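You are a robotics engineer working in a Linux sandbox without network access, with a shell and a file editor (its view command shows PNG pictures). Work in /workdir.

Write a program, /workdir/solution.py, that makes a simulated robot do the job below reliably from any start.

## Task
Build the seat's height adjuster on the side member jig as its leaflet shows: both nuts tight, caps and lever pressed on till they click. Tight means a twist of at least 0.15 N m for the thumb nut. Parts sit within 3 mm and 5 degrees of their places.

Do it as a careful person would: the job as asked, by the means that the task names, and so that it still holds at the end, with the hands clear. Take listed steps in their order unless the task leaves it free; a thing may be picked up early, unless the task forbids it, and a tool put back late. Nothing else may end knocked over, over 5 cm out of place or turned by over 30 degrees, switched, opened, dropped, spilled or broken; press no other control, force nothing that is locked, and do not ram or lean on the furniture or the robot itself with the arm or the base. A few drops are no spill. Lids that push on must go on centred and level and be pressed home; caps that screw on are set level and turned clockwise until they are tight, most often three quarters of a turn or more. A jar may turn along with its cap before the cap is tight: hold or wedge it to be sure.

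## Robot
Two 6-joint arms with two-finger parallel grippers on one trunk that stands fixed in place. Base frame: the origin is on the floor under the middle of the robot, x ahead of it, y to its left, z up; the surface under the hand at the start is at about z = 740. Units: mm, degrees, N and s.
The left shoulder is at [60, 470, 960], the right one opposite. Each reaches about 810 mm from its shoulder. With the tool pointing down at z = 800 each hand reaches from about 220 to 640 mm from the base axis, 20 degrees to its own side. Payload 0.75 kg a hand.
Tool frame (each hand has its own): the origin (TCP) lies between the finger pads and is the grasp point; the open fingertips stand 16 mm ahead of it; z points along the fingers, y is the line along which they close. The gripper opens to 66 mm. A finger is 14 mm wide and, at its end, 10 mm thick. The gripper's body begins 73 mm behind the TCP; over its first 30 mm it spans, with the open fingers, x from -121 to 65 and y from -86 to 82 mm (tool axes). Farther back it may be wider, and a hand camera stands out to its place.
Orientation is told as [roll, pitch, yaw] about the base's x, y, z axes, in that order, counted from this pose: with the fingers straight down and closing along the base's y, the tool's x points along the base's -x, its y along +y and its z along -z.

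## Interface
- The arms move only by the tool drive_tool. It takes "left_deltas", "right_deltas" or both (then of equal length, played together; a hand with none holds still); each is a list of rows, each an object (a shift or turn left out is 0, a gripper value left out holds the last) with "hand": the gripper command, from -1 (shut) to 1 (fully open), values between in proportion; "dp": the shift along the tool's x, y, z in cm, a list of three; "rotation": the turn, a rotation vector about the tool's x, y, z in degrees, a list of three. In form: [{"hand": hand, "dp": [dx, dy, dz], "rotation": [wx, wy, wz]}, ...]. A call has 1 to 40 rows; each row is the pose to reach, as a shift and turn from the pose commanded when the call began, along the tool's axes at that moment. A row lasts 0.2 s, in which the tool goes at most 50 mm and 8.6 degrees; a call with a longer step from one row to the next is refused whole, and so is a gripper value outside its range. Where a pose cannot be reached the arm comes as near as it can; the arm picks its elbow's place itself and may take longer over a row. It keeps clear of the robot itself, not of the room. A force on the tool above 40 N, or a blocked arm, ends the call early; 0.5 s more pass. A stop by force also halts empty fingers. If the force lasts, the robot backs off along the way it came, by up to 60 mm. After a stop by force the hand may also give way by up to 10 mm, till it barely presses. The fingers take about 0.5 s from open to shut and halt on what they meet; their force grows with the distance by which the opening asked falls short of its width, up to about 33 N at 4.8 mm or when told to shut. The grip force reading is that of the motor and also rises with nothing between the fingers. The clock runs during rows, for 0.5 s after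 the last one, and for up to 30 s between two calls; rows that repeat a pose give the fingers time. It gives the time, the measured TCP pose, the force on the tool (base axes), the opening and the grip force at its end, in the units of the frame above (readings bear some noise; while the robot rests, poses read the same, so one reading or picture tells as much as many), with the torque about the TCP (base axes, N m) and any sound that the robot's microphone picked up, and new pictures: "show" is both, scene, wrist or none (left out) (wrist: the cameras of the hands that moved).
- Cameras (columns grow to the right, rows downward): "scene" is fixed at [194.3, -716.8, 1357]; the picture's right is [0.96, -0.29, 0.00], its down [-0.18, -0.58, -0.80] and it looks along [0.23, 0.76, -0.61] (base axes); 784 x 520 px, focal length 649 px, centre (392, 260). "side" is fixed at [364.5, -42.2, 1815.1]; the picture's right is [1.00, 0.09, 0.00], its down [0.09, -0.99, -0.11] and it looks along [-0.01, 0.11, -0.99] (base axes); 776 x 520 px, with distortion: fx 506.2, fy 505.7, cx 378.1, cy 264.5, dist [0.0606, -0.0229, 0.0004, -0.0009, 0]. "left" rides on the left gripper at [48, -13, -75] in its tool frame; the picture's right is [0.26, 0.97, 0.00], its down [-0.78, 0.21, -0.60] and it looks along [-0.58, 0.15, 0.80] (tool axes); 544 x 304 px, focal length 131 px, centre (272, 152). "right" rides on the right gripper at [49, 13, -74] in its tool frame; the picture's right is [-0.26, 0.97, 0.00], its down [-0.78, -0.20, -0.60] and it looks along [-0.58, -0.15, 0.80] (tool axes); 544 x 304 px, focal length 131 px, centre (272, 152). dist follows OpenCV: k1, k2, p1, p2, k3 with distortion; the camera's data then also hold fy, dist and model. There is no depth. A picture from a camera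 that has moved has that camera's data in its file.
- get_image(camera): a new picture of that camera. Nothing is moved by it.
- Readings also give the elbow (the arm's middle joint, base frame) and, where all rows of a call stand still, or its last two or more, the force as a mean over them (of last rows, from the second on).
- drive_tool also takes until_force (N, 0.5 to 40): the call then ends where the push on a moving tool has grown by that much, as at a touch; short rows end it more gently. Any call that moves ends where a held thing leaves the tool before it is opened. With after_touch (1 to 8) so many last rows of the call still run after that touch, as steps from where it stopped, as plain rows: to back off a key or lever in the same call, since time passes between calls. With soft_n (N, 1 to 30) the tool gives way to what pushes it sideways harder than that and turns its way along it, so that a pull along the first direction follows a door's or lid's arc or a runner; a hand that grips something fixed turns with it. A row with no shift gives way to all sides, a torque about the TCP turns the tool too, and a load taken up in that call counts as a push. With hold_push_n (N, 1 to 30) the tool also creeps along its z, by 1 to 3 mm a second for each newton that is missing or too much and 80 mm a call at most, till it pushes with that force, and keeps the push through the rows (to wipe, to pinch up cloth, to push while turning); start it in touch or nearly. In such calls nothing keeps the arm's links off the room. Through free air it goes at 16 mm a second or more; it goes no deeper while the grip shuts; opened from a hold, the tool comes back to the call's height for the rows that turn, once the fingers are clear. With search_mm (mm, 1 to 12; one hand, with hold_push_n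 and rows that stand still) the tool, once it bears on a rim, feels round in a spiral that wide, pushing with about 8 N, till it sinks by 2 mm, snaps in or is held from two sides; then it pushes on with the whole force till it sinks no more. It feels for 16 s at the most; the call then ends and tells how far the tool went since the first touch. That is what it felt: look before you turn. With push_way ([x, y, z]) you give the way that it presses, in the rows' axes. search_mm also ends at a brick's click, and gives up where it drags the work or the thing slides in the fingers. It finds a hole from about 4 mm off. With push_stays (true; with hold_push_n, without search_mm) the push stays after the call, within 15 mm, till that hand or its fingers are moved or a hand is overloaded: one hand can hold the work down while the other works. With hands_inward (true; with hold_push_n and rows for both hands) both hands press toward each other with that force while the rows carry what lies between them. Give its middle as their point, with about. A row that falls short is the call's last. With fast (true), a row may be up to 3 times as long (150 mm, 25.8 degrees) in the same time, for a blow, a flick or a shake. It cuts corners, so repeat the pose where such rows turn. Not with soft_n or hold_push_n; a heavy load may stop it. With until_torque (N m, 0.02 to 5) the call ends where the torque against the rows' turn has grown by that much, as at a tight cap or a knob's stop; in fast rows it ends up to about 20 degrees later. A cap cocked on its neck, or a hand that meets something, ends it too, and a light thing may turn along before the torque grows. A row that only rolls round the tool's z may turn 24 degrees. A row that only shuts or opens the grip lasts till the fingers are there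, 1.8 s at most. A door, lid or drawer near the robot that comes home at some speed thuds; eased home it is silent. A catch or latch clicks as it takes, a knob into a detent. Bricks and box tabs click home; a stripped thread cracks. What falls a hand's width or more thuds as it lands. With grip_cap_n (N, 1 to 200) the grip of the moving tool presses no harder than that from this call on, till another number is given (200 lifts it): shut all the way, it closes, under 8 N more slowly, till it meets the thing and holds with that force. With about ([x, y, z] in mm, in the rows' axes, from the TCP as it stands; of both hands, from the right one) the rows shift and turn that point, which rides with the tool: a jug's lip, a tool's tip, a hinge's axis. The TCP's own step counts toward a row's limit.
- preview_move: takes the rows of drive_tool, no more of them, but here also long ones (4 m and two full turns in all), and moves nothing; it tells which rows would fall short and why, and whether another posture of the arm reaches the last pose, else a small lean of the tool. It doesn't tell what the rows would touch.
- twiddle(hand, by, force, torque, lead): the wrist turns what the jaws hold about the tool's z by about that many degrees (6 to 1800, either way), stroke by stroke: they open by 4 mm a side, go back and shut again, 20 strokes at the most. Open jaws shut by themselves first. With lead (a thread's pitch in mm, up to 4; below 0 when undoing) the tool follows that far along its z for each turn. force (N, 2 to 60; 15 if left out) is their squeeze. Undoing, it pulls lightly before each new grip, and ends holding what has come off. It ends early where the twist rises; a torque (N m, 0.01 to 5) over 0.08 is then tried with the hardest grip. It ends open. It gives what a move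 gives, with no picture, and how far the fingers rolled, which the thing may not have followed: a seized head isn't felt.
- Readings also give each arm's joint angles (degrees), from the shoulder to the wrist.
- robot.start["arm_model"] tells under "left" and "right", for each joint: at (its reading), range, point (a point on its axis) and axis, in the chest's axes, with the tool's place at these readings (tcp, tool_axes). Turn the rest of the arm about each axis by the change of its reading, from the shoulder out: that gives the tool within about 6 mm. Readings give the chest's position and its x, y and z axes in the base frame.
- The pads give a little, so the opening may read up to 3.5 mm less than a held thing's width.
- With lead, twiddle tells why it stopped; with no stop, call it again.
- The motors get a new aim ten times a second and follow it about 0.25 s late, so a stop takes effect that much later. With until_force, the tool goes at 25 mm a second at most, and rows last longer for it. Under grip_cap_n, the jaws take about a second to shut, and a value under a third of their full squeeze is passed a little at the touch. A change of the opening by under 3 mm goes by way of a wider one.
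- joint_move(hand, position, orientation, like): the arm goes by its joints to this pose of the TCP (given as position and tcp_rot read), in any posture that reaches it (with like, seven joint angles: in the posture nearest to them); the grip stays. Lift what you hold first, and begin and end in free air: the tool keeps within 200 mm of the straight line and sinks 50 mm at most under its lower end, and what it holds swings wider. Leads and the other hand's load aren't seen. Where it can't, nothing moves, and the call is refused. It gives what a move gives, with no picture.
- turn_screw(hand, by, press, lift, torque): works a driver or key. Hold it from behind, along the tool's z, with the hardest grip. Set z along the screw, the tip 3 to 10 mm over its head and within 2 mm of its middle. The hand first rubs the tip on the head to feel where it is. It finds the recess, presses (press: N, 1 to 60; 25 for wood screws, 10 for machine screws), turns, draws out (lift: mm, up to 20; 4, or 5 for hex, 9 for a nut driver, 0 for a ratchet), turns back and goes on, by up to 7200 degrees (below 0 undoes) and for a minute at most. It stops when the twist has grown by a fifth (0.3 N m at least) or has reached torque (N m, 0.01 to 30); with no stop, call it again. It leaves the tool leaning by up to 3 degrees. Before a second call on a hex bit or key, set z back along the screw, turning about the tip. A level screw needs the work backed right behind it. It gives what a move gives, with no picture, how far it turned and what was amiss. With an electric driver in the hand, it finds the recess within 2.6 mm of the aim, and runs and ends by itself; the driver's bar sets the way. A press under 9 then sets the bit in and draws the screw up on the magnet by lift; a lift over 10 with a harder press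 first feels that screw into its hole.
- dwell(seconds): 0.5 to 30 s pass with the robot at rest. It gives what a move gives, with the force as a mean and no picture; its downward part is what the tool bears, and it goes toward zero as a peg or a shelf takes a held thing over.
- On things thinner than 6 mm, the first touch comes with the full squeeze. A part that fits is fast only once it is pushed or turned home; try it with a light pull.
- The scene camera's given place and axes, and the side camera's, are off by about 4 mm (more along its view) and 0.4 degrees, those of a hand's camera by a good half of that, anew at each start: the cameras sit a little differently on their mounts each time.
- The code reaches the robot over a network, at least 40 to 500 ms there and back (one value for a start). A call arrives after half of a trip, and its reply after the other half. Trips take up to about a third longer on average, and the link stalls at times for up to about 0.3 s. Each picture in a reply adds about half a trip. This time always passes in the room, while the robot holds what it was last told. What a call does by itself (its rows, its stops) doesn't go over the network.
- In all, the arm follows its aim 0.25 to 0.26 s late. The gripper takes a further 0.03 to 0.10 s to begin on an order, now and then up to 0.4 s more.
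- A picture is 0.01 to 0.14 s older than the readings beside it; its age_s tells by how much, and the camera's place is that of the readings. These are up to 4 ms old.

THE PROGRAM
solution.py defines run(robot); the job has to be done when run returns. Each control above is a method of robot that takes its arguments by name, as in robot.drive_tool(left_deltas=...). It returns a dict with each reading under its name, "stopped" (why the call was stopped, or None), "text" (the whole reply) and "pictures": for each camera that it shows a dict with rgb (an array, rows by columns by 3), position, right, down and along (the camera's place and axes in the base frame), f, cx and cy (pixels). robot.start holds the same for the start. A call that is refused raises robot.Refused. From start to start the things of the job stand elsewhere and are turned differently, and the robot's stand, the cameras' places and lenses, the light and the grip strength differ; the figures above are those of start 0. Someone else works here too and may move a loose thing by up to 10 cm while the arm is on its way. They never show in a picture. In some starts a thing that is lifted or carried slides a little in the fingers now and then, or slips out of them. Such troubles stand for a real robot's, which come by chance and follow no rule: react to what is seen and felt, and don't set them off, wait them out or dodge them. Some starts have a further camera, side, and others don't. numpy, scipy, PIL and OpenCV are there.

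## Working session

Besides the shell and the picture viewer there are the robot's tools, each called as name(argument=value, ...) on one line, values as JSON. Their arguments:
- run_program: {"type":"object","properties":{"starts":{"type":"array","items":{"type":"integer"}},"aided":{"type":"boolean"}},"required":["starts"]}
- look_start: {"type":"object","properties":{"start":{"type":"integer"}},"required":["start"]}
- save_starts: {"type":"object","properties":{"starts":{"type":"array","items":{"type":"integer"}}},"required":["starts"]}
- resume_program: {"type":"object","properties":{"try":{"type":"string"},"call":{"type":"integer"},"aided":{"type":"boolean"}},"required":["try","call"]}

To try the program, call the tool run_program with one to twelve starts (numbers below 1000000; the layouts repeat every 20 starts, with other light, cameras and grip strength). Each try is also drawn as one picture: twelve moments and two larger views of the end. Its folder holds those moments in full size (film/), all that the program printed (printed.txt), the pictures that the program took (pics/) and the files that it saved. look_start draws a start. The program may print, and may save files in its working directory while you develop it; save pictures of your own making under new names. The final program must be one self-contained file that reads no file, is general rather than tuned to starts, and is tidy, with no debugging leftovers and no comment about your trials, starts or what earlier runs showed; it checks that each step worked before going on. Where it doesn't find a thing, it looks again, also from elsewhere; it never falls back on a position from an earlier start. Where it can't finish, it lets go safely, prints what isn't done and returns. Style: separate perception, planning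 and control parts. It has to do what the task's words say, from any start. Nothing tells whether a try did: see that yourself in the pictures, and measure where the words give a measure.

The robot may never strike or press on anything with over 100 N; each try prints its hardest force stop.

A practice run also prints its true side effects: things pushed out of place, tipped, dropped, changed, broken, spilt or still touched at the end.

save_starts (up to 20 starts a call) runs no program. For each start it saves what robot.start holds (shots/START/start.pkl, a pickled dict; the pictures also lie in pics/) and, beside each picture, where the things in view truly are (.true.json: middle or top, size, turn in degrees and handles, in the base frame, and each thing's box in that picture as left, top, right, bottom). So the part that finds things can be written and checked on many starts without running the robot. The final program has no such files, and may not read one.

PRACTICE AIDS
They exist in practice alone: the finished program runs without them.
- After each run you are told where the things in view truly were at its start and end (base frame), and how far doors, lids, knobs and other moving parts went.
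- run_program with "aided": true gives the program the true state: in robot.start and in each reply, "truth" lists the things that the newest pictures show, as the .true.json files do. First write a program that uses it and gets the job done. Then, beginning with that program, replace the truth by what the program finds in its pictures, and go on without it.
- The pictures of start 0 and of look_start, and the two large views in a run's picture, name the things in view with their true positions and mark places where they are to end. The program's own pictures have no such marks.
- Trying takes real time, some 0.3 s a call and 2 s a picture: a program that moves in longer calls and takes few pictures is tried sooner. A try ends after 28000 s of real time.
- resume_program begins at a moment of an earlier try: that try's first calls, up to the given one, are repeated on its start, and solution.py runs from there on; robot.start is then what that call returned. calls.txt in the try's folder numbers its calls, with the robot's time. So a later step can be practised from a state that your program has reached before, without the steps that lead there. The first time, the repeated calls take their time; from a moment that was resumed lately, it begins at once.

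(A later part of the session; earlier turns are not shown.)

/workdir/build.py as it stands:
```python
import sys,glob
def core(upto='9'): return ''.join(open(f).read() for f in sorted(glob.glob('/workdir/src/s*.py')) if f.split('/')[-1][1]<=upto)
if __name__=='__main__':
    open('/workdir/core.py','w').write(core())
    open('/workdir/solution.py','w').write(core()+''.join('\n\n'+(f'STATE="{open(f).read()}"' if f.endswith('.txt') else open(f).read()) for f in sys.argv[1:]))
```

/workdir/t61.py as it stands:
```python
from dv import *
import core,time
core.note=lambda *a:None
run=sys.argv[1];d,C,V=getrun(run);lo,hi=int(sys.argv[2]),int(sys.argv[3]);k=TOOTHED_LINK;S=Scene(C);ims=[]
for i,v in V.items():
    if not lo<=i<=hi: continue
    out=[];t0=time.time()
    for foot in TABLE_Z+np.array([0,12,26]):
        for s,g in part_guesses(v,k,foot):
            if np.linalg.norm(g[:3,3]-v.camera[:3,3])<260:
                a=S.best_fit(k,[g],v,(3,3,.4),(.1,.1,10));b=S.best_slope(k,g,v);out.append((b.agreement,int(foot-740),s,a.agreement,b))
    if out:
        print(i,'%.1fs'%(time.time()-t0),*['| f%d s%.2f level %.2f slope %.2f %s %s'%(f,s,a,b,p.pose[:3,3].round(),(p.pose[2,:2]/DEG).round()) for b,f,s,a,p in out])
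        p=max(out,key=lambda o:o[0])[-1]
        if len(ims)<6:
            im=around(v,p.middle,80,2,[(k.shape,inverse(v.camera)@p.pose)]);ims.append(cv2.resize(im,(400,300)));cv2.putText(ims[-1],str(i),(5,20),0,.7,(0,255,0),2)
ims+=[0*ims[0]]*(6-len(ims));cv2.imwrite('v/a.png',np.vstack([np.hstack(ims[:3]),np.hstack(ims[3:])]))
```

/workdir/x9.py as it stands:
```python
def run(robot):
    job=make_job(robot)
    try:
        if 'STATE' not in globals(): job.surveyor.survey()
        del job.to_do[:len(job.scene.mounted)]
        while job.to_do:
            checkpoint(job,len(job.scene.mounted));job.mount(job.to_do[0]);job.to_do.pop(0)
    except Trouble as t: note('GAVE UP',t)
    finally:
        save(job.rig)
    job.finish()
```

```bash
cd /workdir && cat src/s1_shapes.py | sed -n 1,298p; cat dv.py
```

```text
# ======================================================================================
# Perception: shapes of the jig, the parts and the fingers
# ======================================================================================

def disc(x, y, radius, first=0, last=360):
    angles = np.linspace(first, last, 48, endpoint=last - first < 360) * DEG
    return np.c_[x + radius * np.cos(angles), y + radius * np.sin(angles)]


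def box(x0, x1, y0, y1):
    return np.array([(x0, y0), (x1, y0), (x1, y1), (x0, y1)], float)


def hull(*outlines):
    return cv2.convexHull(np.vstack(outlines).astype(np.float32))[:, 0].astype(float)


def along_outline(outline, spacing):
    """Evenly spaced points on a closed outline, and its direction at each."""
    sides = np.roll(outline, -1, axis=0) - outline
    ends = np.r_[0, np.cumsum(np.linalg.norm(sides, axis=1))]
    count = max(8, int(ends[-1] / spacing))
    places = (np.arange(count) + 0.5) * ends[-1] / count
    index = np.searchsorted(ends, places) - 1
    directions = unit(sides[index])
    return outline[index] + directions * (places - ends[index])[:, None], directions


class Shape:
    """Flat-topped layers on a common foot: a height map, and points on the edges to look for.

    A layer is (outline, top, edges); a later one replaces the earlier ones where it lies.
    edges names the ends of its wall that show in a picture: "rim", "foot" or both. The walls
    may begin at an overhang, above a narrower foot that does not show.
    """
    CELL = 0.25
    stance = pose()

    def __init__(self, layers, spacing=2.0, overhang=0.0):
        outlines = np.vstack([layer[0] for layer in layers])
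        self.corner = outlines.min(0) - 2
        size = np.ceil((outlines.max(0) + 2 - self.corner) / self.CELL).astype(int)
        self.heights = np.zeros(size[::-1], np.float32)
        for outline, top, _ in layers:
            cells = np.round((outline - self.corner) / self.CELL * 16).astype(np.int32)
            cv2.fillPoly(self.heights, [cells], float(top), shift=4)
        self.core = cv2.erode(self.heights, np.ones((5, 5)))
        self.top = float(self.heights.max())
        points, directions = [], []
        for outline, _, edges in layers:
            places, ways = along_outline(np.asarray(outline, float), spacing)
            beside = [self.height_at(places + step * ways[:, ::-1] * (1, -1))
                      for step in (-0.4, 0.4)]
            low, high = np.sort(beside, axis=0)
            wall = high > low + 0.1
            for name, level in (("rim", high), ("foot", np.maximum(low, overhang))):
                if name in edges:
                    points.append(np.c_[places, level][wall])
                    directions.append(np.c_[ways, 0 * level][wall])
        self.points, self.directions = np.vstack(points), np.vstack(directions)
        self.showing = len(self.points)
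        self.outlines = [np.asarray(outline, float) for outline, top, _ in layers if top > 0]
        self.middle = (outlines.min(0) + outlines.max(0)) / 2
        self.radius = np.linalg.norm(outlines - self.middle, axis=1).max()

    def height_at(self, places, heights=None):
        cells = np.round((places[..., :2] - self.corner) / self.CELL).astype(int)
        rows, columns = self.heights.shape
        heights = self.heights if heights is None else heights
        return heights[cells[..., 1].clip(0, rows - 1), cells[..., 0].clip(0, columns - 1)]

    def hides(self, points, eye):
        """Which points lie behind the shape as seen from the eye, all in the shape's frame."""
        levels = np.arange(0.5, self.top, 1.0)
        share = (levels - points[:, 2:]) / np.maximum(eye[2] - points[:, 2:], 1)
        places = points[:, None] + share[..., None] * (eye - points)[:, None]
        return ((self.height_at(places, self.core) > levels) & (share > 0)).any(1)


class ToppledNut(Shape):
    """A thumb nut that is heeled over toward x.

    Of its points those on its outline show, and those on its top face where that is in sight.
    """
    DRUMS = ((7.5, 0.2, 3.8), (10.6, 3.8, 15.7))    # radius, foot and top of collar and head

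    def __init__(self, heel):
        super().__init__([(box(-8, 9, -10.6, 10.6), 21.4, "rim")])
        self.stance = pose((0, 0, 10.7), turn((0, heel, 0))) @ pose((0, 0, -8))
        ring = np.insert(disc(0, 0, 1), 2, 0, axis=1)
        points, directions = [4.1 * ring[::3] + (0, 0, 15.7)], [np.cross((0, 0, 1), ring[::3])]
        for radius, foot, top in self.DRUMS:
            for z in (foot, *np.arange(foot + 1, top, 1.4), top):
                points.append(radius * ring + (0, 0, z))
                directions.append(np.cross((0, 0, 1), ring) if z in (foot, top)
                                  else 0 * ring + (0, 0, 1))
        self.points, self.showing = carry(self.stance, np.vstack(points)), 90
        self.directions = np.vstack(directions) @ self.stance[:3, :3].T

    def hides(self, points, eye):
        points = carry(inverse(self.stance), points)
        rays = carry(inverse(self.stance), eye) - points
        nearest = -(points * rays)[:, :2].sum(1) / (rays[:, :2] ** 2).sum(1)
        inside = np.zeros(len(points), bool)
        for radius, foot, top in self.DRUMS:
            ends = (np.array([[foot + 0.03], [top - 0.03]]) - points[:, 2]) / (rays[:, 2] + 1e-9)
            passing = points + rays * np.clip(nearest, *np.sort(ends, axis=0))[:, None]
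            inside |= np.linalg.norm(passing[:, :2], axis=1) < radius - 0.03
        return inside & ~((points[:, 2] > 15.6) & (unit(rays)[:, 2] > 0.3))


# The jig's frame: origin on the table under its middle, x away from the rail, y to the front pivot.
BASE_TOP = 10.0
MEMBER_TOP = BASE_TOP + 16
LINK_TOP = MEMBER_TOP + 8.3
PIN_TOP = MEMBER_TOP + 20
RATCHET_TOP = MEMBER_TOP + 29.8
STUD_TOP = MEMBER_TOP + 40
REAR_PIN, FRONT_PIN = (30, -85), (30, 115)
REAR_RAIL_PIN, FRONT_RAIL_PIN = (-65, -115), (-65, 85)
STUDS = ((66, -6), (-6, -6))
MEMBER_OUTLINE = np.array([
    (8.7, 145.9), (4.3, 60.5), (-23.7, 20.4), (-23.7, -41.3), (-2.2, -71.0), (-2.0, -129.7),
    (61.2, -129.6), (83.7, -60.4), (83.7, 30.8), (66.0, 70.4), (57.5, 146.1)])


def jig_shape():
    layers = [(box(-89.5, 89.5, -149.6, 149.6), BASE_TOP, "rim"),
              (box(-79.8, -50.3, -145.1, 139.9), MEMBER_TOP - 0.4, "rim"),
              (MEMBER_OUTLINE, MEMBER_TOP - 0.2, "rim"),
              (disc(35.8, 61.9, 10.9), BASE_TOP, "rim"),
              (disc(45.9, -112.1, 5.9), BASE_TOP, "rim")]
    layers += [(disc(x, y, 4.7), BASE_TOP + 0.55, "rim") for x in (-32, 82) for y in (-140, 140)]
    layers += [(box(-69, -61, y - 2.5, y + 2.5), MEMBER_TOP - 0.2, "rim")
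               for y in range(-85, 48, 11)]
    for pin in (REAR_RAIL_PIN, FRONT_RAIL_PIN):
        layers += [(disc(*pin, 11.7), MEMBER_TOP + 2, "rim"), (disc(*pin, 8), MEMBER_TOP + 9, "")]
    for pin in (REAR_PIN, FRONT_PIN, REAR_RAIL_PIN, FRONT_RAIL_PIN):
        layers += [(disc(*pin, 5), PIN_TOP - 2, ""), (disc(*pin, 3.3), PIN_TOP, "rim")]
    for stud in STUDS:
        layers += [(disc(*stud, 4), STUD_TOP - 1, ""), (disc(*stud, 2.9), STUD_TOP, "rim")]
    return Shape(layers, spacing=3.5)


JIG = jig_shape()
BOTH = "rim foot"
LINK_EYES = ((-49.8, 0, 0), (49.8, 0, 0))


def link_shape(*extras):
    """A bar with an eye at either end; the origin lies midway."""
    layers = [(box(-49.8, 49.8, -10.9, 10.9), 6, BOTH), *extras]
    for radius, top, edges in ((15.85, 6, BOTH), (8.6, 0, "rim")):
        layers += [(disc(x, 0, radius), top, edges) for x in (-49.8, 49.8)]
    return Shape(layers)


def ratchet_shape():
    layers = [(disc(0, 0, 26.7), 29.8, BOTH)]
    layers += [(hull(disc(0, 6, 10.6), disc(x, 12, 10.6)), 29.8, "rim") for x in (-36, 36)]
    layers += [(disc(x, 12, 4.65), 0, "rim") for x in (-36, 36)]
    return Shape(layers + [(box(-3.8, 3.8, -5.6, 5.6), 40.7, "rim")], overhang=11.7)


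def lever_shape():
    handle = hull(*[disc(x, y, 9) for x in (74, 119) for y in (-4.7, 4.7)])
    return Shape([(box(0, 70, -9.5, 9.5), 10, BOTH), (handle, 9.5, BOTH),
                  (disc(0, 0, 18.8), 16, BOTH), (disc(0, 0, 13.3), 11, "rim"),
                  (box(-6.9, 6.9, -4.9, 4.9), 0, "rim")])


def round_shape(*steps, overhang=0.0):
    return Shape([(disc(0, 0, radius), top, edges) for radius, top, edges in steps], 1.5, overhang)


def link_grips(*places):
    return tuple((x, 0, height, yaw, 22) for x in places for height in (-1.5, 1) for yaw in (0, 180))


def sector_grips(radius, width):
    x, y = disc(-49.8, 0, radius, -107.5, -107.5)[0]
    return tuple((x, y, height, yaw, width) for height in (-1.5, 1) for yaw in (72.5, -107.5))


def yellow(plan):
    return (plan.blue < -0.1) & (plan.red > 0.03) & (plan.red < 0.6)


def grey(plan):
    return ~plan.table & (plan.blue > 0.05) & (plan.red < 0.35)


@dataclass(eq=False)
class Kind:
    """A kind of part. Its frame lies at its foot."""
    name: str
    count: int
    shape: Shape
    colour: object          # picks its cells from a Plan
    grips: tuple            # (x, y, height of the fingertips, degrees of the hand's yaw, width)
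    period: float = 0.0     # the turn after which it looks the same; 0 if it is round
    bulk: float = 7.0       # the height at which its outline shows best
    stored: float = 0.0     # how far above the table it is laid out
    balance: tuple = (0, 0)  # where its weight acts
    holes: tuple = ((0, 0, 0),)
    pushes: tuple = ()      # like grips: where the fingertips press it home
    sag: float = 0.0        # how far its weight may draw the arm down
    tugs: tuple = ()        # grips that would not bear it, but serve to slide it within reach
    slides: tuple = ()      # the steps by which it can slide and stay on its pad's two ribs
    righted: object = None  # for a toppled part: the kind that tipping it back about y makes of it
    tipping: float = 90 * DEG   # and by how much

    @property
    def large(self):
        """Whether it can lie askew across other things, rather than topple."""
        return self.shape.radius > 30

    @cached_property
    def spins(self):
        """The turns about its upright axis that leave it looking the same."""
        return np.array([level_pose(0, 0, 0, yaw) for yaw in
                         np.arange(0, 2 * np.pi - 0.01, self.period or 15 * DEG)])


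BUSH = Kind("pivot bush", 2,
            round_shape((12, 2.3, "rim"), (8, 9, BOTH), (7, 10, ""), (5.25, 0, "rim")),
            lambda plan: (abs(plan.blue) < 0.08) & (plan.red > 0.08) & (plan.red < 0.35),
            ((0, 0, 5.2, 0, 16),), bulk=3)
CAP = Kind("retaining cap", 4, round_shape((11.8, 12.5, BOTH), (10, 14, "rim")),
           lambda plan: (plan.red > 0.45) & (plan.blue > -0.35), ((0, 0, 4.0, 0, 24),),
           pushes=((0, 0, 14, 0, 0),))
NUT = Kind("thumb nut", 2, round_shape((10.6, 16, BOTH), (4.1, 0, "rim"), overhang=4),
           lambda plan: yellow(plan) | (~plan.table & (plan.shade > 0.25) & (plan.blue < 0.05)),
           ((0, 0, 5.0, 0, 21.5),), bulk=8)
HUB_CAP = Kind("hub cap", 1, round_shape((12.8, 12.3, BOTH), (11, 14, "rim")),
               lambda plan: grey(plan) & (plan.shade > -0.35), ((0, 0, 6.5, 0, 26),),
               pushes=((0, 0, 14, 0, 0),))
FRONT_LINK = Kind("front link", 1, link_shape(), lambda plan: grey(plan) & (plan.shade < -0.5),
                  link_grips(-12, 0, 12),
                  period=np.pi, bulk=4, stored=12, holes=LINK_EYES)
TOOTHED_LINK = Kind(
    "toothed link", 1,
    link_shape((hull(disc(-49.8, 0, 15.6), disc(-49.8, 0, 49.5, -131, -84)), 6, BOTH),
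               (np.vstack([(-49.8, 0), disc(-49.8, 0, 52, -131, -84)]), 6, "")),
    yellow, link_grips(-20, -10), tugs=sector_grips(21, 35.5),
    slides=(level_pose(-13, -27, 0, 20 * DEG), level_pose(-8, -19, 0, 14 * DEG),
            level_pose(0, -38, 0), level_pose(0, -28, 0)),
    period=2 * np.pi, bulk=4, stored=12, balance=(-22, -8), holes=LINK_EYES)
RATCHET = Kind("ratchet unit", 1, ratchet_shape(), grey,
               tuple((0, 0, 31, k * 90, (12, 8)[k % 2]) for k in range(4))
               + tuple((0, 0, 17, yaw + half, 53) for yaw in range(-30, 31, 15)
                       for half in (0, 180)),
               period=2 * np.pi, bulk=24, holes=((-36, 12, 0), (36, 12, 0)), sag=9)
LEVER = Kind("height lever", 1, lever_shape(), lambda plan: grey(plan) & (plan.shade < -0.15),
             tuple((x, 0, 2.5, yaw, 19) for x in (38, 50) for yaw in (0, 180))
             + tuple((0, 0, 5, yaw, 37.6) for yaw in (-30, 30, 150, 210)),
             period=2 * np.pi, balance=(50, 0),
             pushes=tuple((0, 0, 16, yaw, 29) for yaw in range(0, 360, 15)))
KINDS = (BUSH, CAP, NUT, HUB_CAP, FRONT_LINK, TOOTHED_LINK, RATCHET, LEVER)
LYING_NUT = replace(NUT, shape=ToppledNut(90 * DEG), period=2 * np.pi, righted=NUT,
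                    grips=tuple((-1, 0, 3.5, yaw, 16 if yaw % 180 else 21.5)
                                for yaw in (0, 180, 90, 270)))
HEELED_NUT = replace(LYING_NUT, shape=ToppledNut(52 * DEG), tipping=52 * DEG,
                     grips=tuple((0, 0, 4.5, yaw, 21.5) for yaw in (0, 180)))
UPTURNED_NUT = replace(NUT, shape=round_shape((10.6, 12, BOTH), (7.5, 16, ""), (4.1, 0, "rim")),
                       righted=LYING_NUT, grips=tuple((-2, 0, 1.5, yaw, 21.5) for yaw in (0, 180)))

# What a nut that is taken for one kind may turn out to be: seen from above, and from aslant.
FROM_ABOVE = {kind: (kind if kind is UPTURNED_NUT else NUT, HEELED_NUT, LYING_NUT)
              for kind in (NUT, UPTURNED_NUT, HEELED_NUT, LYING_NUT)}
FROM_ASLANT = dict.fromkeys((NUT, UPTURNED_NUT), (NUT, UPTURNED_NUT))

FINGERTIP_Z = 17.5
PINCH = np.array([1, 0, FINGERTIP_Z])
CAMERA_PLACE = {"left": (47.65, -12.6, -74.25), "right": (47.65, 12.6, -74.25)}


class Fingers:
    """The fingers at one opening, in the tool's frame: their outline's edges, and their bulk."""

    def __init__(self, gap):
        face = gap / 2 + 0.16
        tip, heel = (7.78, face, FINGERTIP_Z), (-1.82, face, FINGERTIP_Z)
        back = (7.78, face + 2.33, FINGERTIP_Z)
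        lines = ((tip, heel, 5, 0.8), (heel, (-18.09, face + 4.33, -30), 16, 0.8),
                 (back, (15.64, face + 17.81, -20), 12, 0.55))
        points = np.vstack([np.add(a, np.subtract(b, a) * np.linspace(1 / n, end, n)[:, None])
                            for a, b, n, end in lines])
        ways = np.vstack([np.tile(unit(np.subtract(b, a)), (n, 1)) for a, b, n, _ in lines])
        self.points = np.vstack([points, points * (1, -1, 1)])
        self.directions = np.vstack([ways, ways * (1, -1, 1)])
        blade = np.array([tip, heel, back, (-29, face + 7, -60), (20, face + 4, -40),
                          (20, face + 27, -42), (-29, face + 28, -60)])
        drum = np.array([(x, face + y, z) for y in (4, 42) for x, z in
                         ((28, -47), (23, -38), (5, -37), (-45, -70), (28, -66))])
        self.hulls = [hull * (1, sign, 1) for hull in (blade, drum) for sign in (1, -1)]
# offline helpers
import build,pickle,sys
open('/workdir/core.py','w').write(build.core())
from core import *
from mont import mont
np.set_printoptions(precision=2,suppress=True,linewidth=200)
def shot(s): return pickle.load(open(f'/workdir/shots/{s}/start.pkl','rb'))
def mkview(rep,h,K): return View(rep['pictures'][h],h,K[h].joints(read_pose(rep,h)),rep[h+'_finger_gap'])
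def draw(v,items=(),s=3,crop=None,cover=False,gamma=1):
    im=(255*(v.rgb[:,:,::-1]/255.)**gamma).astype(np.uint8)
    if cover: im=im.copy(); im[v.covered>0,0]=150
    im=cv2.resize(im,None,fx=s,fy=s,interpolation=cv2.INTER_CUBIC)
    for i,(sh,at,*o) in enumerate(items):
        P=carry(at,sh.points[v.visible(sh,at,*o)])
        for u in v.pixels(P): cv2.circle(im,tuple(np.round(((u+.5)*s-.5)*16).astype(int).tolist()),14,[(0,255,255),(255,0,255),(255,255,0)][i%3],-1,cv2.LINE_AA,4)
    return im if crop is None else im[int(max(0,crop[1])*s):int(crop[3]*s),int(max(0,crop[0])*s):int(crop[2]*s)]
def getrun(name):
    d=pickle.load(open(f'/workdir/runs/{name}/log.pkl','rb'));st=d['start']
    K={h:Kinematics(st,h) for h in SIDES};C=Calibration(st,K);C.values=d['values'];C.sightings=d['sightings'];V={}
    for i,e in enumerate(d['log']):
        if e['kind']=='view':
            if e['picture']['rgb'].ndim==1: e['picture']['rgb']=cv2.imdecode(e['picture']['rgb'],1)
            v=View(e['picture'],e['side'],e['joints'],e['gap']);m=C.mount(v.side);v.cover_fingers(m);v.camera=C.tool(v.side,v.joints)@m;v.e=e;V[i]=v
    return d,C,V
def around(v,p,r=60,s=4,items=(),gamma=.8):
    u=v.pixels(carry(inverse(v.camera),np.array([p],float)))[0];return draw(v,items,s,(u[0]-r,u[1]-r*.75,u[0]+r,u[1]+r*.75),gamma=gamma)
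def refit(C,V,fingers=True):
    C.sightings=[];K=C.kinematics
    for h in SIDES:
        for v in [v for v in V.values() if v.side==h and v.gap>60][:3]:
            at,cov=C.expect(h);f=v.fit(Fingers(v.gap),at,cov,(8,6,4,3,2,1.5))
            if f.agreement>.85:C.sightings.append((h,None,f.pose,np.linalg.solve(np.eye(6)+f.information@C.wobble(h,f.pose),f.information),f.pull*0))
    fits=[]
    for v in V.values():
        at,cov=C.expect(v.side,v.joints);f=v.fit(JIG,at,C.wobble(v.side,at)*25,(3,2,1.5))
        if f.agreement>.7 and f.seen>60: fits.append((v,f))
    for v,f in fits:
        blur=np.eye(6)+f.information@C.wobble(v.side,f.pose);C.sightings.append((v.side,v.joints,f.pose,np.linalg.solve(blur,f.information),np.linalg.solve(blur,f.pull)))
    for _ in range(4): C.add(v.side,v.joints,Fit(f.pose))
    for v in V.values(): v.camera=C.tool(v.side,v.joints)@C.mount(v.side)
def ortho(v,T,z,x0,x1,y0,y1,res=.2,grid=10):
    x,y=np.meshgrid(np.arange(x0,x1,res),np.arange(y1,y0,-res));u=v.pixels(carry(inverse(v.camera)@T,np.dstack([x,y,0*x+z]))).astype(np.float32)
    im=cv2.remap((255*(v.rgb[:,:,::-1]/255.)**.8).astype(np.uint8),u[...,0],u[...,1],cv2.INTER_CUBIC)
    for a in range(int(np.ceil(x0/grid))*grid,x1,grid):
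        for b in range(int(np.ceil(y0/grid))*grid,y1,grid): cv2.circle(im,(int((a-x0)/res),int((y1-b)/res)),2 if a==0 or b==0 else 1,(0,0,255),-1)
    return im
```

```bash
cd /workdir && python3 build.py dev.py x9.py && ls runs | tail -40 && python3 t61.py 034_406 130 310 | cut -c1-260 | head -40
```

```text
031_start0
031_start305
031_start313
031_start317
032_start305
032_start308
032_start312
032_start313
032_start319
032_start331
033_start0
033_start308
033_start319
033_start331
034_start400
034_start401
034_start403
034_start404
034_start406
034_start407
034_start408
034_start411
034_start413
034_start415
034_start416
034_start419
035_start400
035_start403
035_start406
035_start415
036_start401
036_start403
036_start406
036_start410
036_start412
036_start414
036_start415
036_start416
036_start418
036_start419Traceback (most recent call last):
  File "/workdir/t61.py", line 4, in <module>
    run=sys.argv[1];d,C,V=getrun(run);lo,hi=int(sys.argv[2]),int(sys.argv[3]);k=TOOTHED_LINK;S=Scene(C);ims=[]
                          ~~~~~~^^^^^
  File "/workdir/dv.py", line 18, in getrun
    d=pickle.load(open(f'/workdir/runs/{name}/log.pkl','rb'));st=d['start']
                  ~~~~^^^^^^^^^^^^^^^^^^^^^^^^^^^^^^^^^^^^^^
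FileNotFoundError: [Errno 2] No such file or directory: '/workdir/runs/034_406/log.pkl'
```

```bash
cd /workdir && python3 t61.py 034_start406 130 310 | cut -c1-300 | head -40; python3 t61.py 034_start415 190 333 | cut -c1-300 | head -40
```

```text
134 4.3s | f0 s0.50 level 0.46 slope 0.80 [498.  34. 735.] [ -1. -21.] | f12 s0.57 level 0.45 slope 0.79 [493.  33. 743.] [  1. -22.] | f26 s0.52 level 0.44 slope 0.76 [482.  32. 761.] [  4. -26.]
138 10.3s | f0 s0.64 level 0.42 slope 0.91 [491.  34. 747.] [  0. -26.] | f0 s0.50 level 0.41 slope 0.58 [499.  38. 732.] [-6. 20.] | f12 s0.76 level 0.40 slope 0.92 [490.  33. 748.] [  0. -26.] | f12 s0.50 level 0.43 slope 0.71 [492.  34. 744.] [ 6. 22.] | f26 s0.68 level 0.33 slope 0.92 [489.  33.
140 10.5s | f0 s0.66 level 0.47 slope 0.90 [491.  33. 745.] [  2. -24.] | f0 s0.49 level 0.35 slope 0.69 [492.  33. 744.] [-4. 22.] | f12 s0.80 level 0.41 slope 0.90 [491.  33. 746.] [  1. -24.] | f12 s0.47 level 0.46 slope 0.69 [491.  33. 746.] [-1. 23.] | f12 s0.46 level 0.29 slope 0.52 [495.  48.
142 6.5s | f0 s0.73 level 0.48 slope 0.89 [491.  32. 746.] [  1. -28.] | f12 s0.75 level 0.43 slope 0.91 [491.  33. 746.] [  1. -24.] | f12 s0.47 level 0.41 slope 0.67 [492.  33. 746.] [-2. 21.] | f26 s0.66 level 0.43 slope 0.91 [491.  33. 747.] [  1. -24.]
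159 5.4s | f12 s0.54 level 0.35 slope 0.96 [492.  34. 745.] [ -2. -23.] | f12 s0.47 level 0.36 slope 0.81 [492.  34. 746.] [ 2. 22.] | f26 s0.48 level 0.25 slope 0.96 [491.  33. 750.] [  0. -24.]
186 7.3s | f12 s0.59 level 0.63 slope 0.74 [494.  30. 728.] [5. 0.] | f12 s0.51 level 0.54 slope 0.70 [492.  34. 749.] [-1. 21.] | f26 s0.54 level 0.53 slope 0.92 [491.  33. 748.] [  1. -21.] | f26 s0.48 level 0.41 slope 0.70 [491.  34. 750.] [-0. 21.]
188 5.1s | f0 s0.49 level 0.39 slope 0.58 [492.  15. 729.] [-3. -1.] | f0 s0.47 level 0.55 slope 0.69 [493.  23. 732.] [-5.  4.] | f12 s0.52 level 0.57 slope 0.92 [491.  32. 745.] [  2. -21.]
190 3.6s | f0 s0.53 level 0.32 slope 0.82 [491.  31. 746.] [  1. -26.] | f12 s0.60 level 0.34 slope 0.81 [491.  32. 747.] [  0. -24.]
194 4.8s | f12 s0.64 level 0.48 slope 0.91 [488.  33. 750.] [  2. -26.] | f12 s0.46 level 0.36 slope 0.56 [492.  61. 748.] [-19. -21.] | f26 s0.56 level 0.39 slope 0.91 [487.  32. 752.] [  2. -26.]
196 6.4s | f0 s0.67 level 0.48 slope 0.82 [493.  32. 744.] [  1. -24.] | f12 s0.62 level 0.46 slope 0.83 [491.  33. 746.] [  1. -24.] | f12 s0.46 level 0.40 slope 0.63 [497.  45. 740.] [-14. -27.] | f26 s0.55 level 0.43 slope 0.81 [487.  34. 753.] [  2. -25.]
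198 11.6s | f0 s0.53 level 0.39 slope 0.94 [491.  34. 746.] [ -1. -26.] | f0 s0.49 level 0.41 slope 0.61 [495.  37. 742.] [-7. 25.] | f12 s0.67 level 0.36 slope 0.80 [491.  35. 748.] [  3. -23.] | f12 s0.48 level 0.42 slope 0.69 [500.  31. 748.] [ -8. -22.] | f12 s0.46 level 0.38 slope 0.56 [498.  5
200 8.3s | f0 s0.76 level 0.45 slope 0.90 [491.  33. 746.] [  1. -25.] | f0 s0.46 level 0.40 slope 0.58 [499.  27. 737.] [ -5. -11.] | f12 s0.81 level 0.39 slope 0.90 [491.  33. 747.] [  1. -25.] | f12 s0.46 level 0.26 slope 0.53 [497.  50. 731.] [ -2. -16.] | f26 s0.72 level 0.35 slope 0.88 [491.  
202 9.4s | f0 s0.68 level 0.47 slope 0.88 [492.  32. 746.] [  2. -24.] | f0 s0.48 level 0.34 slope 0.64 [494.  28. 740.] [-6. 18.] | f12 s0.80 level 0.41 slope 0.88 [492.  32. 746.] [  2. -24.] | f12 s0.48 level 0.47 slope 0.67 [492.  32. 747.] [-1. 23.] | f12 s0.46 level 0.26 slope 0.45 [502.  51. 
219 4.9s | f12 s0.56 level 0.39 slope 0.95 [492.  34. 744.] [ -2. -22.] | f12 s0.49 level 0.32 slope 0.78 [492.  35. 744.] [ 3. 21.] | f26 s0.49 level 0.32 slope 0.94 [492.  34. 748.] [ -1. -22.]
246 6.5s | f12 s0.58 level 0.45 slope 0.67 [494.  31. 740.] [ 6. -0.] | f12 s0.50 level 0.56 slope 0.69 [492.  33. 747.] [-2. 20.] | f26 s0.54 level 0.48 slope 0.65 [494.  32. 745.] [3. 3.] | f26 s0.47 level 0.40 slope 0.70 [492.  34. 749.] [-0. 20.]
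249 3.0s | f12 s0.51 level 0.23 slope 0.97 [491.  34. 748.] [  1. -25.] | f26 s0.49 level 0.25 slope 0.95 [491.  33. 750.] [  2. -25.]
254 7.0s | f12 s0.62 level 0.47 slope 0.91 [489.  33. 749.] [  2. -25.] | f12 s0.47 level 0.48 slope 0.58 [489.  64. 755.] [ -3. -27.] | f26 s0.54 level 0.44 slope 0.91 [488.  32. 751.] [  3. -25.] | f26 s0.46 level 0.39 slope 0.56 [479.  57. 769.] [ -1. -31.]
256 6.1s | f0 s0.65 level 0.44 slope 0.75 [494.  32. 741.] [ -2. -20.] | f12 s0.62 level 0.43 slope 0.77 [491.  34. 747.] [ -2. -21.] | f12 s0.46 level 0.43 slope 0.59 [487.  48. 754.] [ -6. -23.] | f26 s0.54 level 0.40 slope 0.77 [482.  36. 761.] [  4. -24.]
258 11.1s | f0 s0.52 level 0.36 slope 0.96 [491.  34. 746.] [ -0. -26.] | f0 s0.46 level 0.40 slope 0.63 [499.  31. 749.] [ -9. -19.] | f12 s0.66 level 0.38 slope 0.76 [493.  38. 742.] [  4. -21.] | f12 s0.53 level 0.38 slope 0.64 [500.  49. 733.] [ -3. -19.] | f12 s0.49 level 0.41 slope 0.76 [497. 
260 7.5s | f0 s0.70 level 0.45 slope 0.91 [491.  33. 746.] [  2. -25.] | f0 s0.47 level 0.42 slope 0.60 [495.  28. 734.] [-5. 22.] | f12 s0.80 level 0.43 slope 0.91 [491.  33. 746.] [  2. -25.] | f26 s0.71 level 0.34 slope 0.91 [491.  33. 747.] [  1. -25.]
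262 12.7s | f0 s0.67 level 0.52 slope 0.91 [491.  33. 746.] [  2. -24.] | f0 s0.48 level 0.35 slope 0.68 [491.  33. 744.] [-5. 22.] | f12 s0.81 level 0.37 slope 0.92 [491.  33. 746.] [  1. -24.] | f12 s0.47 level 0.41 slope 0.69 [491.  33. 746.] [-2. 23.] | f12 s0.46 level 0.27 slope 0.49 [494.  49.
279 5.4s | f12 s0.55 level 0.38 slope 0.95 [492.  34. 747.] [ -1. -23.] | f12 s0.49 level 0.35 slope 0.65 [495.  36. 737.] [  9. -10.] | f26 s0.48 level 0.42 slope 0.95 [492.  34. 747.] [ -1. -23.]
306 7.2s | f12 s0.59 level 0.41 slope 0.89 [492.  33. 746.] [  1. -22.] | f12 s0.51 level 0.58 slope 0.69 [492.  33. 747.] [-1. 21.] | f26 s0.55 level 0.51 slope 0.90 [491.  33. 748.] [  1. -22.] | f26 s0.48 level 0.44 slope 0.69 [492.  33. 747.] [-2. 20.]
309 4.0s | f0 s0.46 level 0.23 slope 0.76 [495.  42. 731.] [ -4. -26.] | f12 s0.48 level 0.25 slope 0.97 [491.  34. 748.] [  2. -24.] | f26 s0.47 level 0.19 slope 0.98 [491.  33. 750.] [  2. -25.]
194 10.5s | f12 s0.76 level 0.63 slope 0.99 [477.  64. 771.] [18.  4.] | f12 s0.54 level 0.65 slope 0.80 [477.  64. 770.] [-17.  -3.] | f12 s0.52 level 0.53 slope 0.85 [478.  64. 769.] [17. -1.] | f26 s0.72 level 0.50 slope 0.74 [466.  62. 777.] [13.  8.] | f26 s0.51 level 0.55 slope 0.99 [477.  64.
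196 3.4s | f12 s0.70 level 0.53 slope 0.94 [477.  63. 769.] [17.  5.] | f26 s0.64 level 0.53 slope 0.75 [472.  62. 770.] [11.  5.]
198 10.1s | f12 s0.68 level 0.46 slope 0.96 [477.  65. 769.] [17.  5.] | f12 s0.51 level 0.65 slope 0.80 [478.  66. 767.] [-17.  -4.] | f12 s0.46 level 0.52 slope 0.63 [492.  77. 749.] [ 11. -37.] | f26 s0.65 level 0.50 slope 0.60 [468.  64. 775.] [13. 17.] | f26 s0.48 level 0.64 slope 0.64 [482.  6
200 6.7s | f12 s0.73 level 0.75 slope 0.97 [477.  64. 771.] [18.  4.] | f12 s0.48 level 0.73 slope 0.83 [478.  63. 770.] [-18.  -8.] | f12 s0.47 level 0.41 slope 0.50 [496.  65. 768.] [11. -3.] | f26 s0.68 level 0.51 slope 0.97 [477.  64. 772.] [18.  4.]
202 3.3s | f12 s0.69 level 0.49 slope 0.98 [477.  64. 770.] [18.  3.] | f26 s0.66 level 0.61 slope 0.98 [477.  64. 772.] [19.  3.]
210 3.0s | f12 s0.61 level 0.69 slope 0.99 [478.  64. 768.] [18.  4.] | f26 s0.55 level 0.76 slope 1.00 [477.  65. 772.] [18.  4.]
246 2.9s | f12 s0.61 level 0.71 slope 0.98 [477.  64. 767.] [16.  3.] | f26 s0.56 level 0.79 slope 0.98 [477.  64. 772.] [18.  3.]
248 7.6s | f12 s0.82 level 0.61 slope 0.76 [477.  57. 760.] [14.  4.] | f12 s0.50 level 0.44 slope 0.62 [460.  49. 748.] [-30. -19.] | f12 s0.49 level 0.50 slope 0.83 [477.  63. 770.] [-17.  -6.] | f26 s0.67 level 0.57 slope 0.93 [477.  64. 771.] [18.  5.] | f26 s0.48 level 0.51 slope 0.70 [470.  57
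254 8.2s | f12 s0.71 level 0.63 slope 0.82 [482.  64. 755.] [ 2. 11.] | f12 s0.51 level 0.63 slope 0.80 [479.  64. 767.] [-16.  -1.] | f12 s0.50 level 0.55 slope 0.95 [479.  64. 769.] [17.  5.] | f26 s0.69 level 0.48 slope 0.71 [467.  63. 772.] [2. 6.] | f26 s0.46 level 0.58 slope 0.96 [477.  64. 77
256 2.8s | f12 s0.57 level 0.50 slope 0.75 [483.  57. 748.] [-12. -20.] | f26 s0.58 level 0.69 slope 0.91 [471.  62. 771.] [11.  4.]
258 7.7s | f12 s0.68 level 0.46 slope 0.96 [477.  65. 768.] [17.  5.] | f12 s0.53 level 0.56 slope 0.78 [478.  66. 767.] [-16.  -5.] | f26 s0.64 level 0.51 slope 0.70 [464.  59. 781.] [13. 11.] | f26 s0.48 level 0.55 slope 0.65 [482.  61. 773.] [3. 7.] | f26 s0.46 level 0.54 slope 0.78 [477.  65. 76
260 4.6s | f12 s0.73 level 0.77 slope 0.98 [477.  64. 769.] [18.  4.] | f12 s0.47 level 0.73 slope 0.84 [477.  64. 771.] [-18.  -7.] | f26 s0.67 level 0.54 slope 0.96 [477.  64. 772.] [18.  4.]
262 3.1s | f12 s0.67 level 0.72 slope 0.98 [477.  64. 769.] [18.  4.] | f26 s0.60 level 0.67 slope 0.98 [477.  64. 769.] [18.  4.]
270 3.2s | f12 s0.62 level 0.67 slope 0.99 [478.  63. 764.] [16.  5.] | f26 s0.56 level 0.79 slope 0.99 [477.  64. 768.] [17.  4.]
272 10.0s | f12 s0.82 level 0.73 slope 0.78 [477.  56. 750.] [9. 7.] | f12 s0.52 level 0.50 slope 0.71 [467.  57. 754.] [-29.  -6.] | f12 s0.46 level 0.54 slope 0.79 [477.  63. 770.] [-17.  -6.] | f26 s0.70 level 0.53 slope 0.89 [477.  64. 770.] [16.  5.] | f26 s0.49 level 0.54 slope 0.72 [472.  59.
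278 7.8s | f12 s0.71 level 0.54 slope 0.83 [476.  64. 771.] [18. 12.] | f12 s0.50 level 0.60 slope 0.72 [479.  65. 767.] [-16.  -0.] | f12 s0.50 level 0.54 slope 0.84 [479.  65. 768.] [17. -1.] | f26 s0.70 level 0.46 slope 0.72 [459.  63. 779.] [10.  6.] | f26 s0.49 level 0.62 slope 0.83 [477.  65. 
280 3.0s | f12 s0.57 level 0.57 slope 0.86 [476.  57. 761.] [8. 5.] | f26 s0.59 level 0.69 slope 0.92 [469.  63. 772.] [11.  3.]
282 10.0s | f12 s0.68 level 0.44 slope 0.97 [478.  66. 768.] [17.  5.] | f12 s0.52 level 0.56 slope 0.79 [479.  67. 765.] [-16.  -4.] | f12 s0.47 level 0.51 slope 0.69 [482.  67. 767.] [ -4. -30.] | f26 s0.64 level 0.48 slope 0.57 [460.  64. 774.] [1. 9.] | f26 s0.48 level 0.64 slope 0.69 [482.  67.
284 4.9s | f12 s0.73 level 0.72 slope 0.98 [477.  64. 771.] [18.  4.] | f12 s0.48 level 0.72 slope 0.82 [477.  64. 771.] [-18.  -6.] | f26 s0.67 level 0.55 slope 0.98 [477.  64. 772.] [18.  3.]
286 3.5s | f12 s0.67 level 0.62 slope 0.97 [477.  64. 769.] [17.  4.] | f26 s0.60 level 0.67 slope 0.98 [477.  64. 769.] [17.  4.]
294 3.5s | f12 s0.62 level 0.63 slope 0.98 [479.  63. 764.] [17.  5.] | f26 s0.55 level 0.77 slope 0.99 [478.  64. 769.] [18.  4.]
330 3.1s | f12 s0.62 level 0.76 slope 0.98 [477.  64. 767.] [16.  4.] | f26 s0.56 level 0.78 slope 0.98 [477.  64. 770.] [17.  4.]
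332 5.5s | f12 s0.73 level 0.57 slope 0.73 [475.  55. 753.] [ 1. -1.] | f12 s0.48 level 0.31 slope 0.58 [476.  53. 757.] [ -8. -14.] | f26 s0.65 level 0.47 slope 0.97 [477.  63. 771.] [18.  6.]
```

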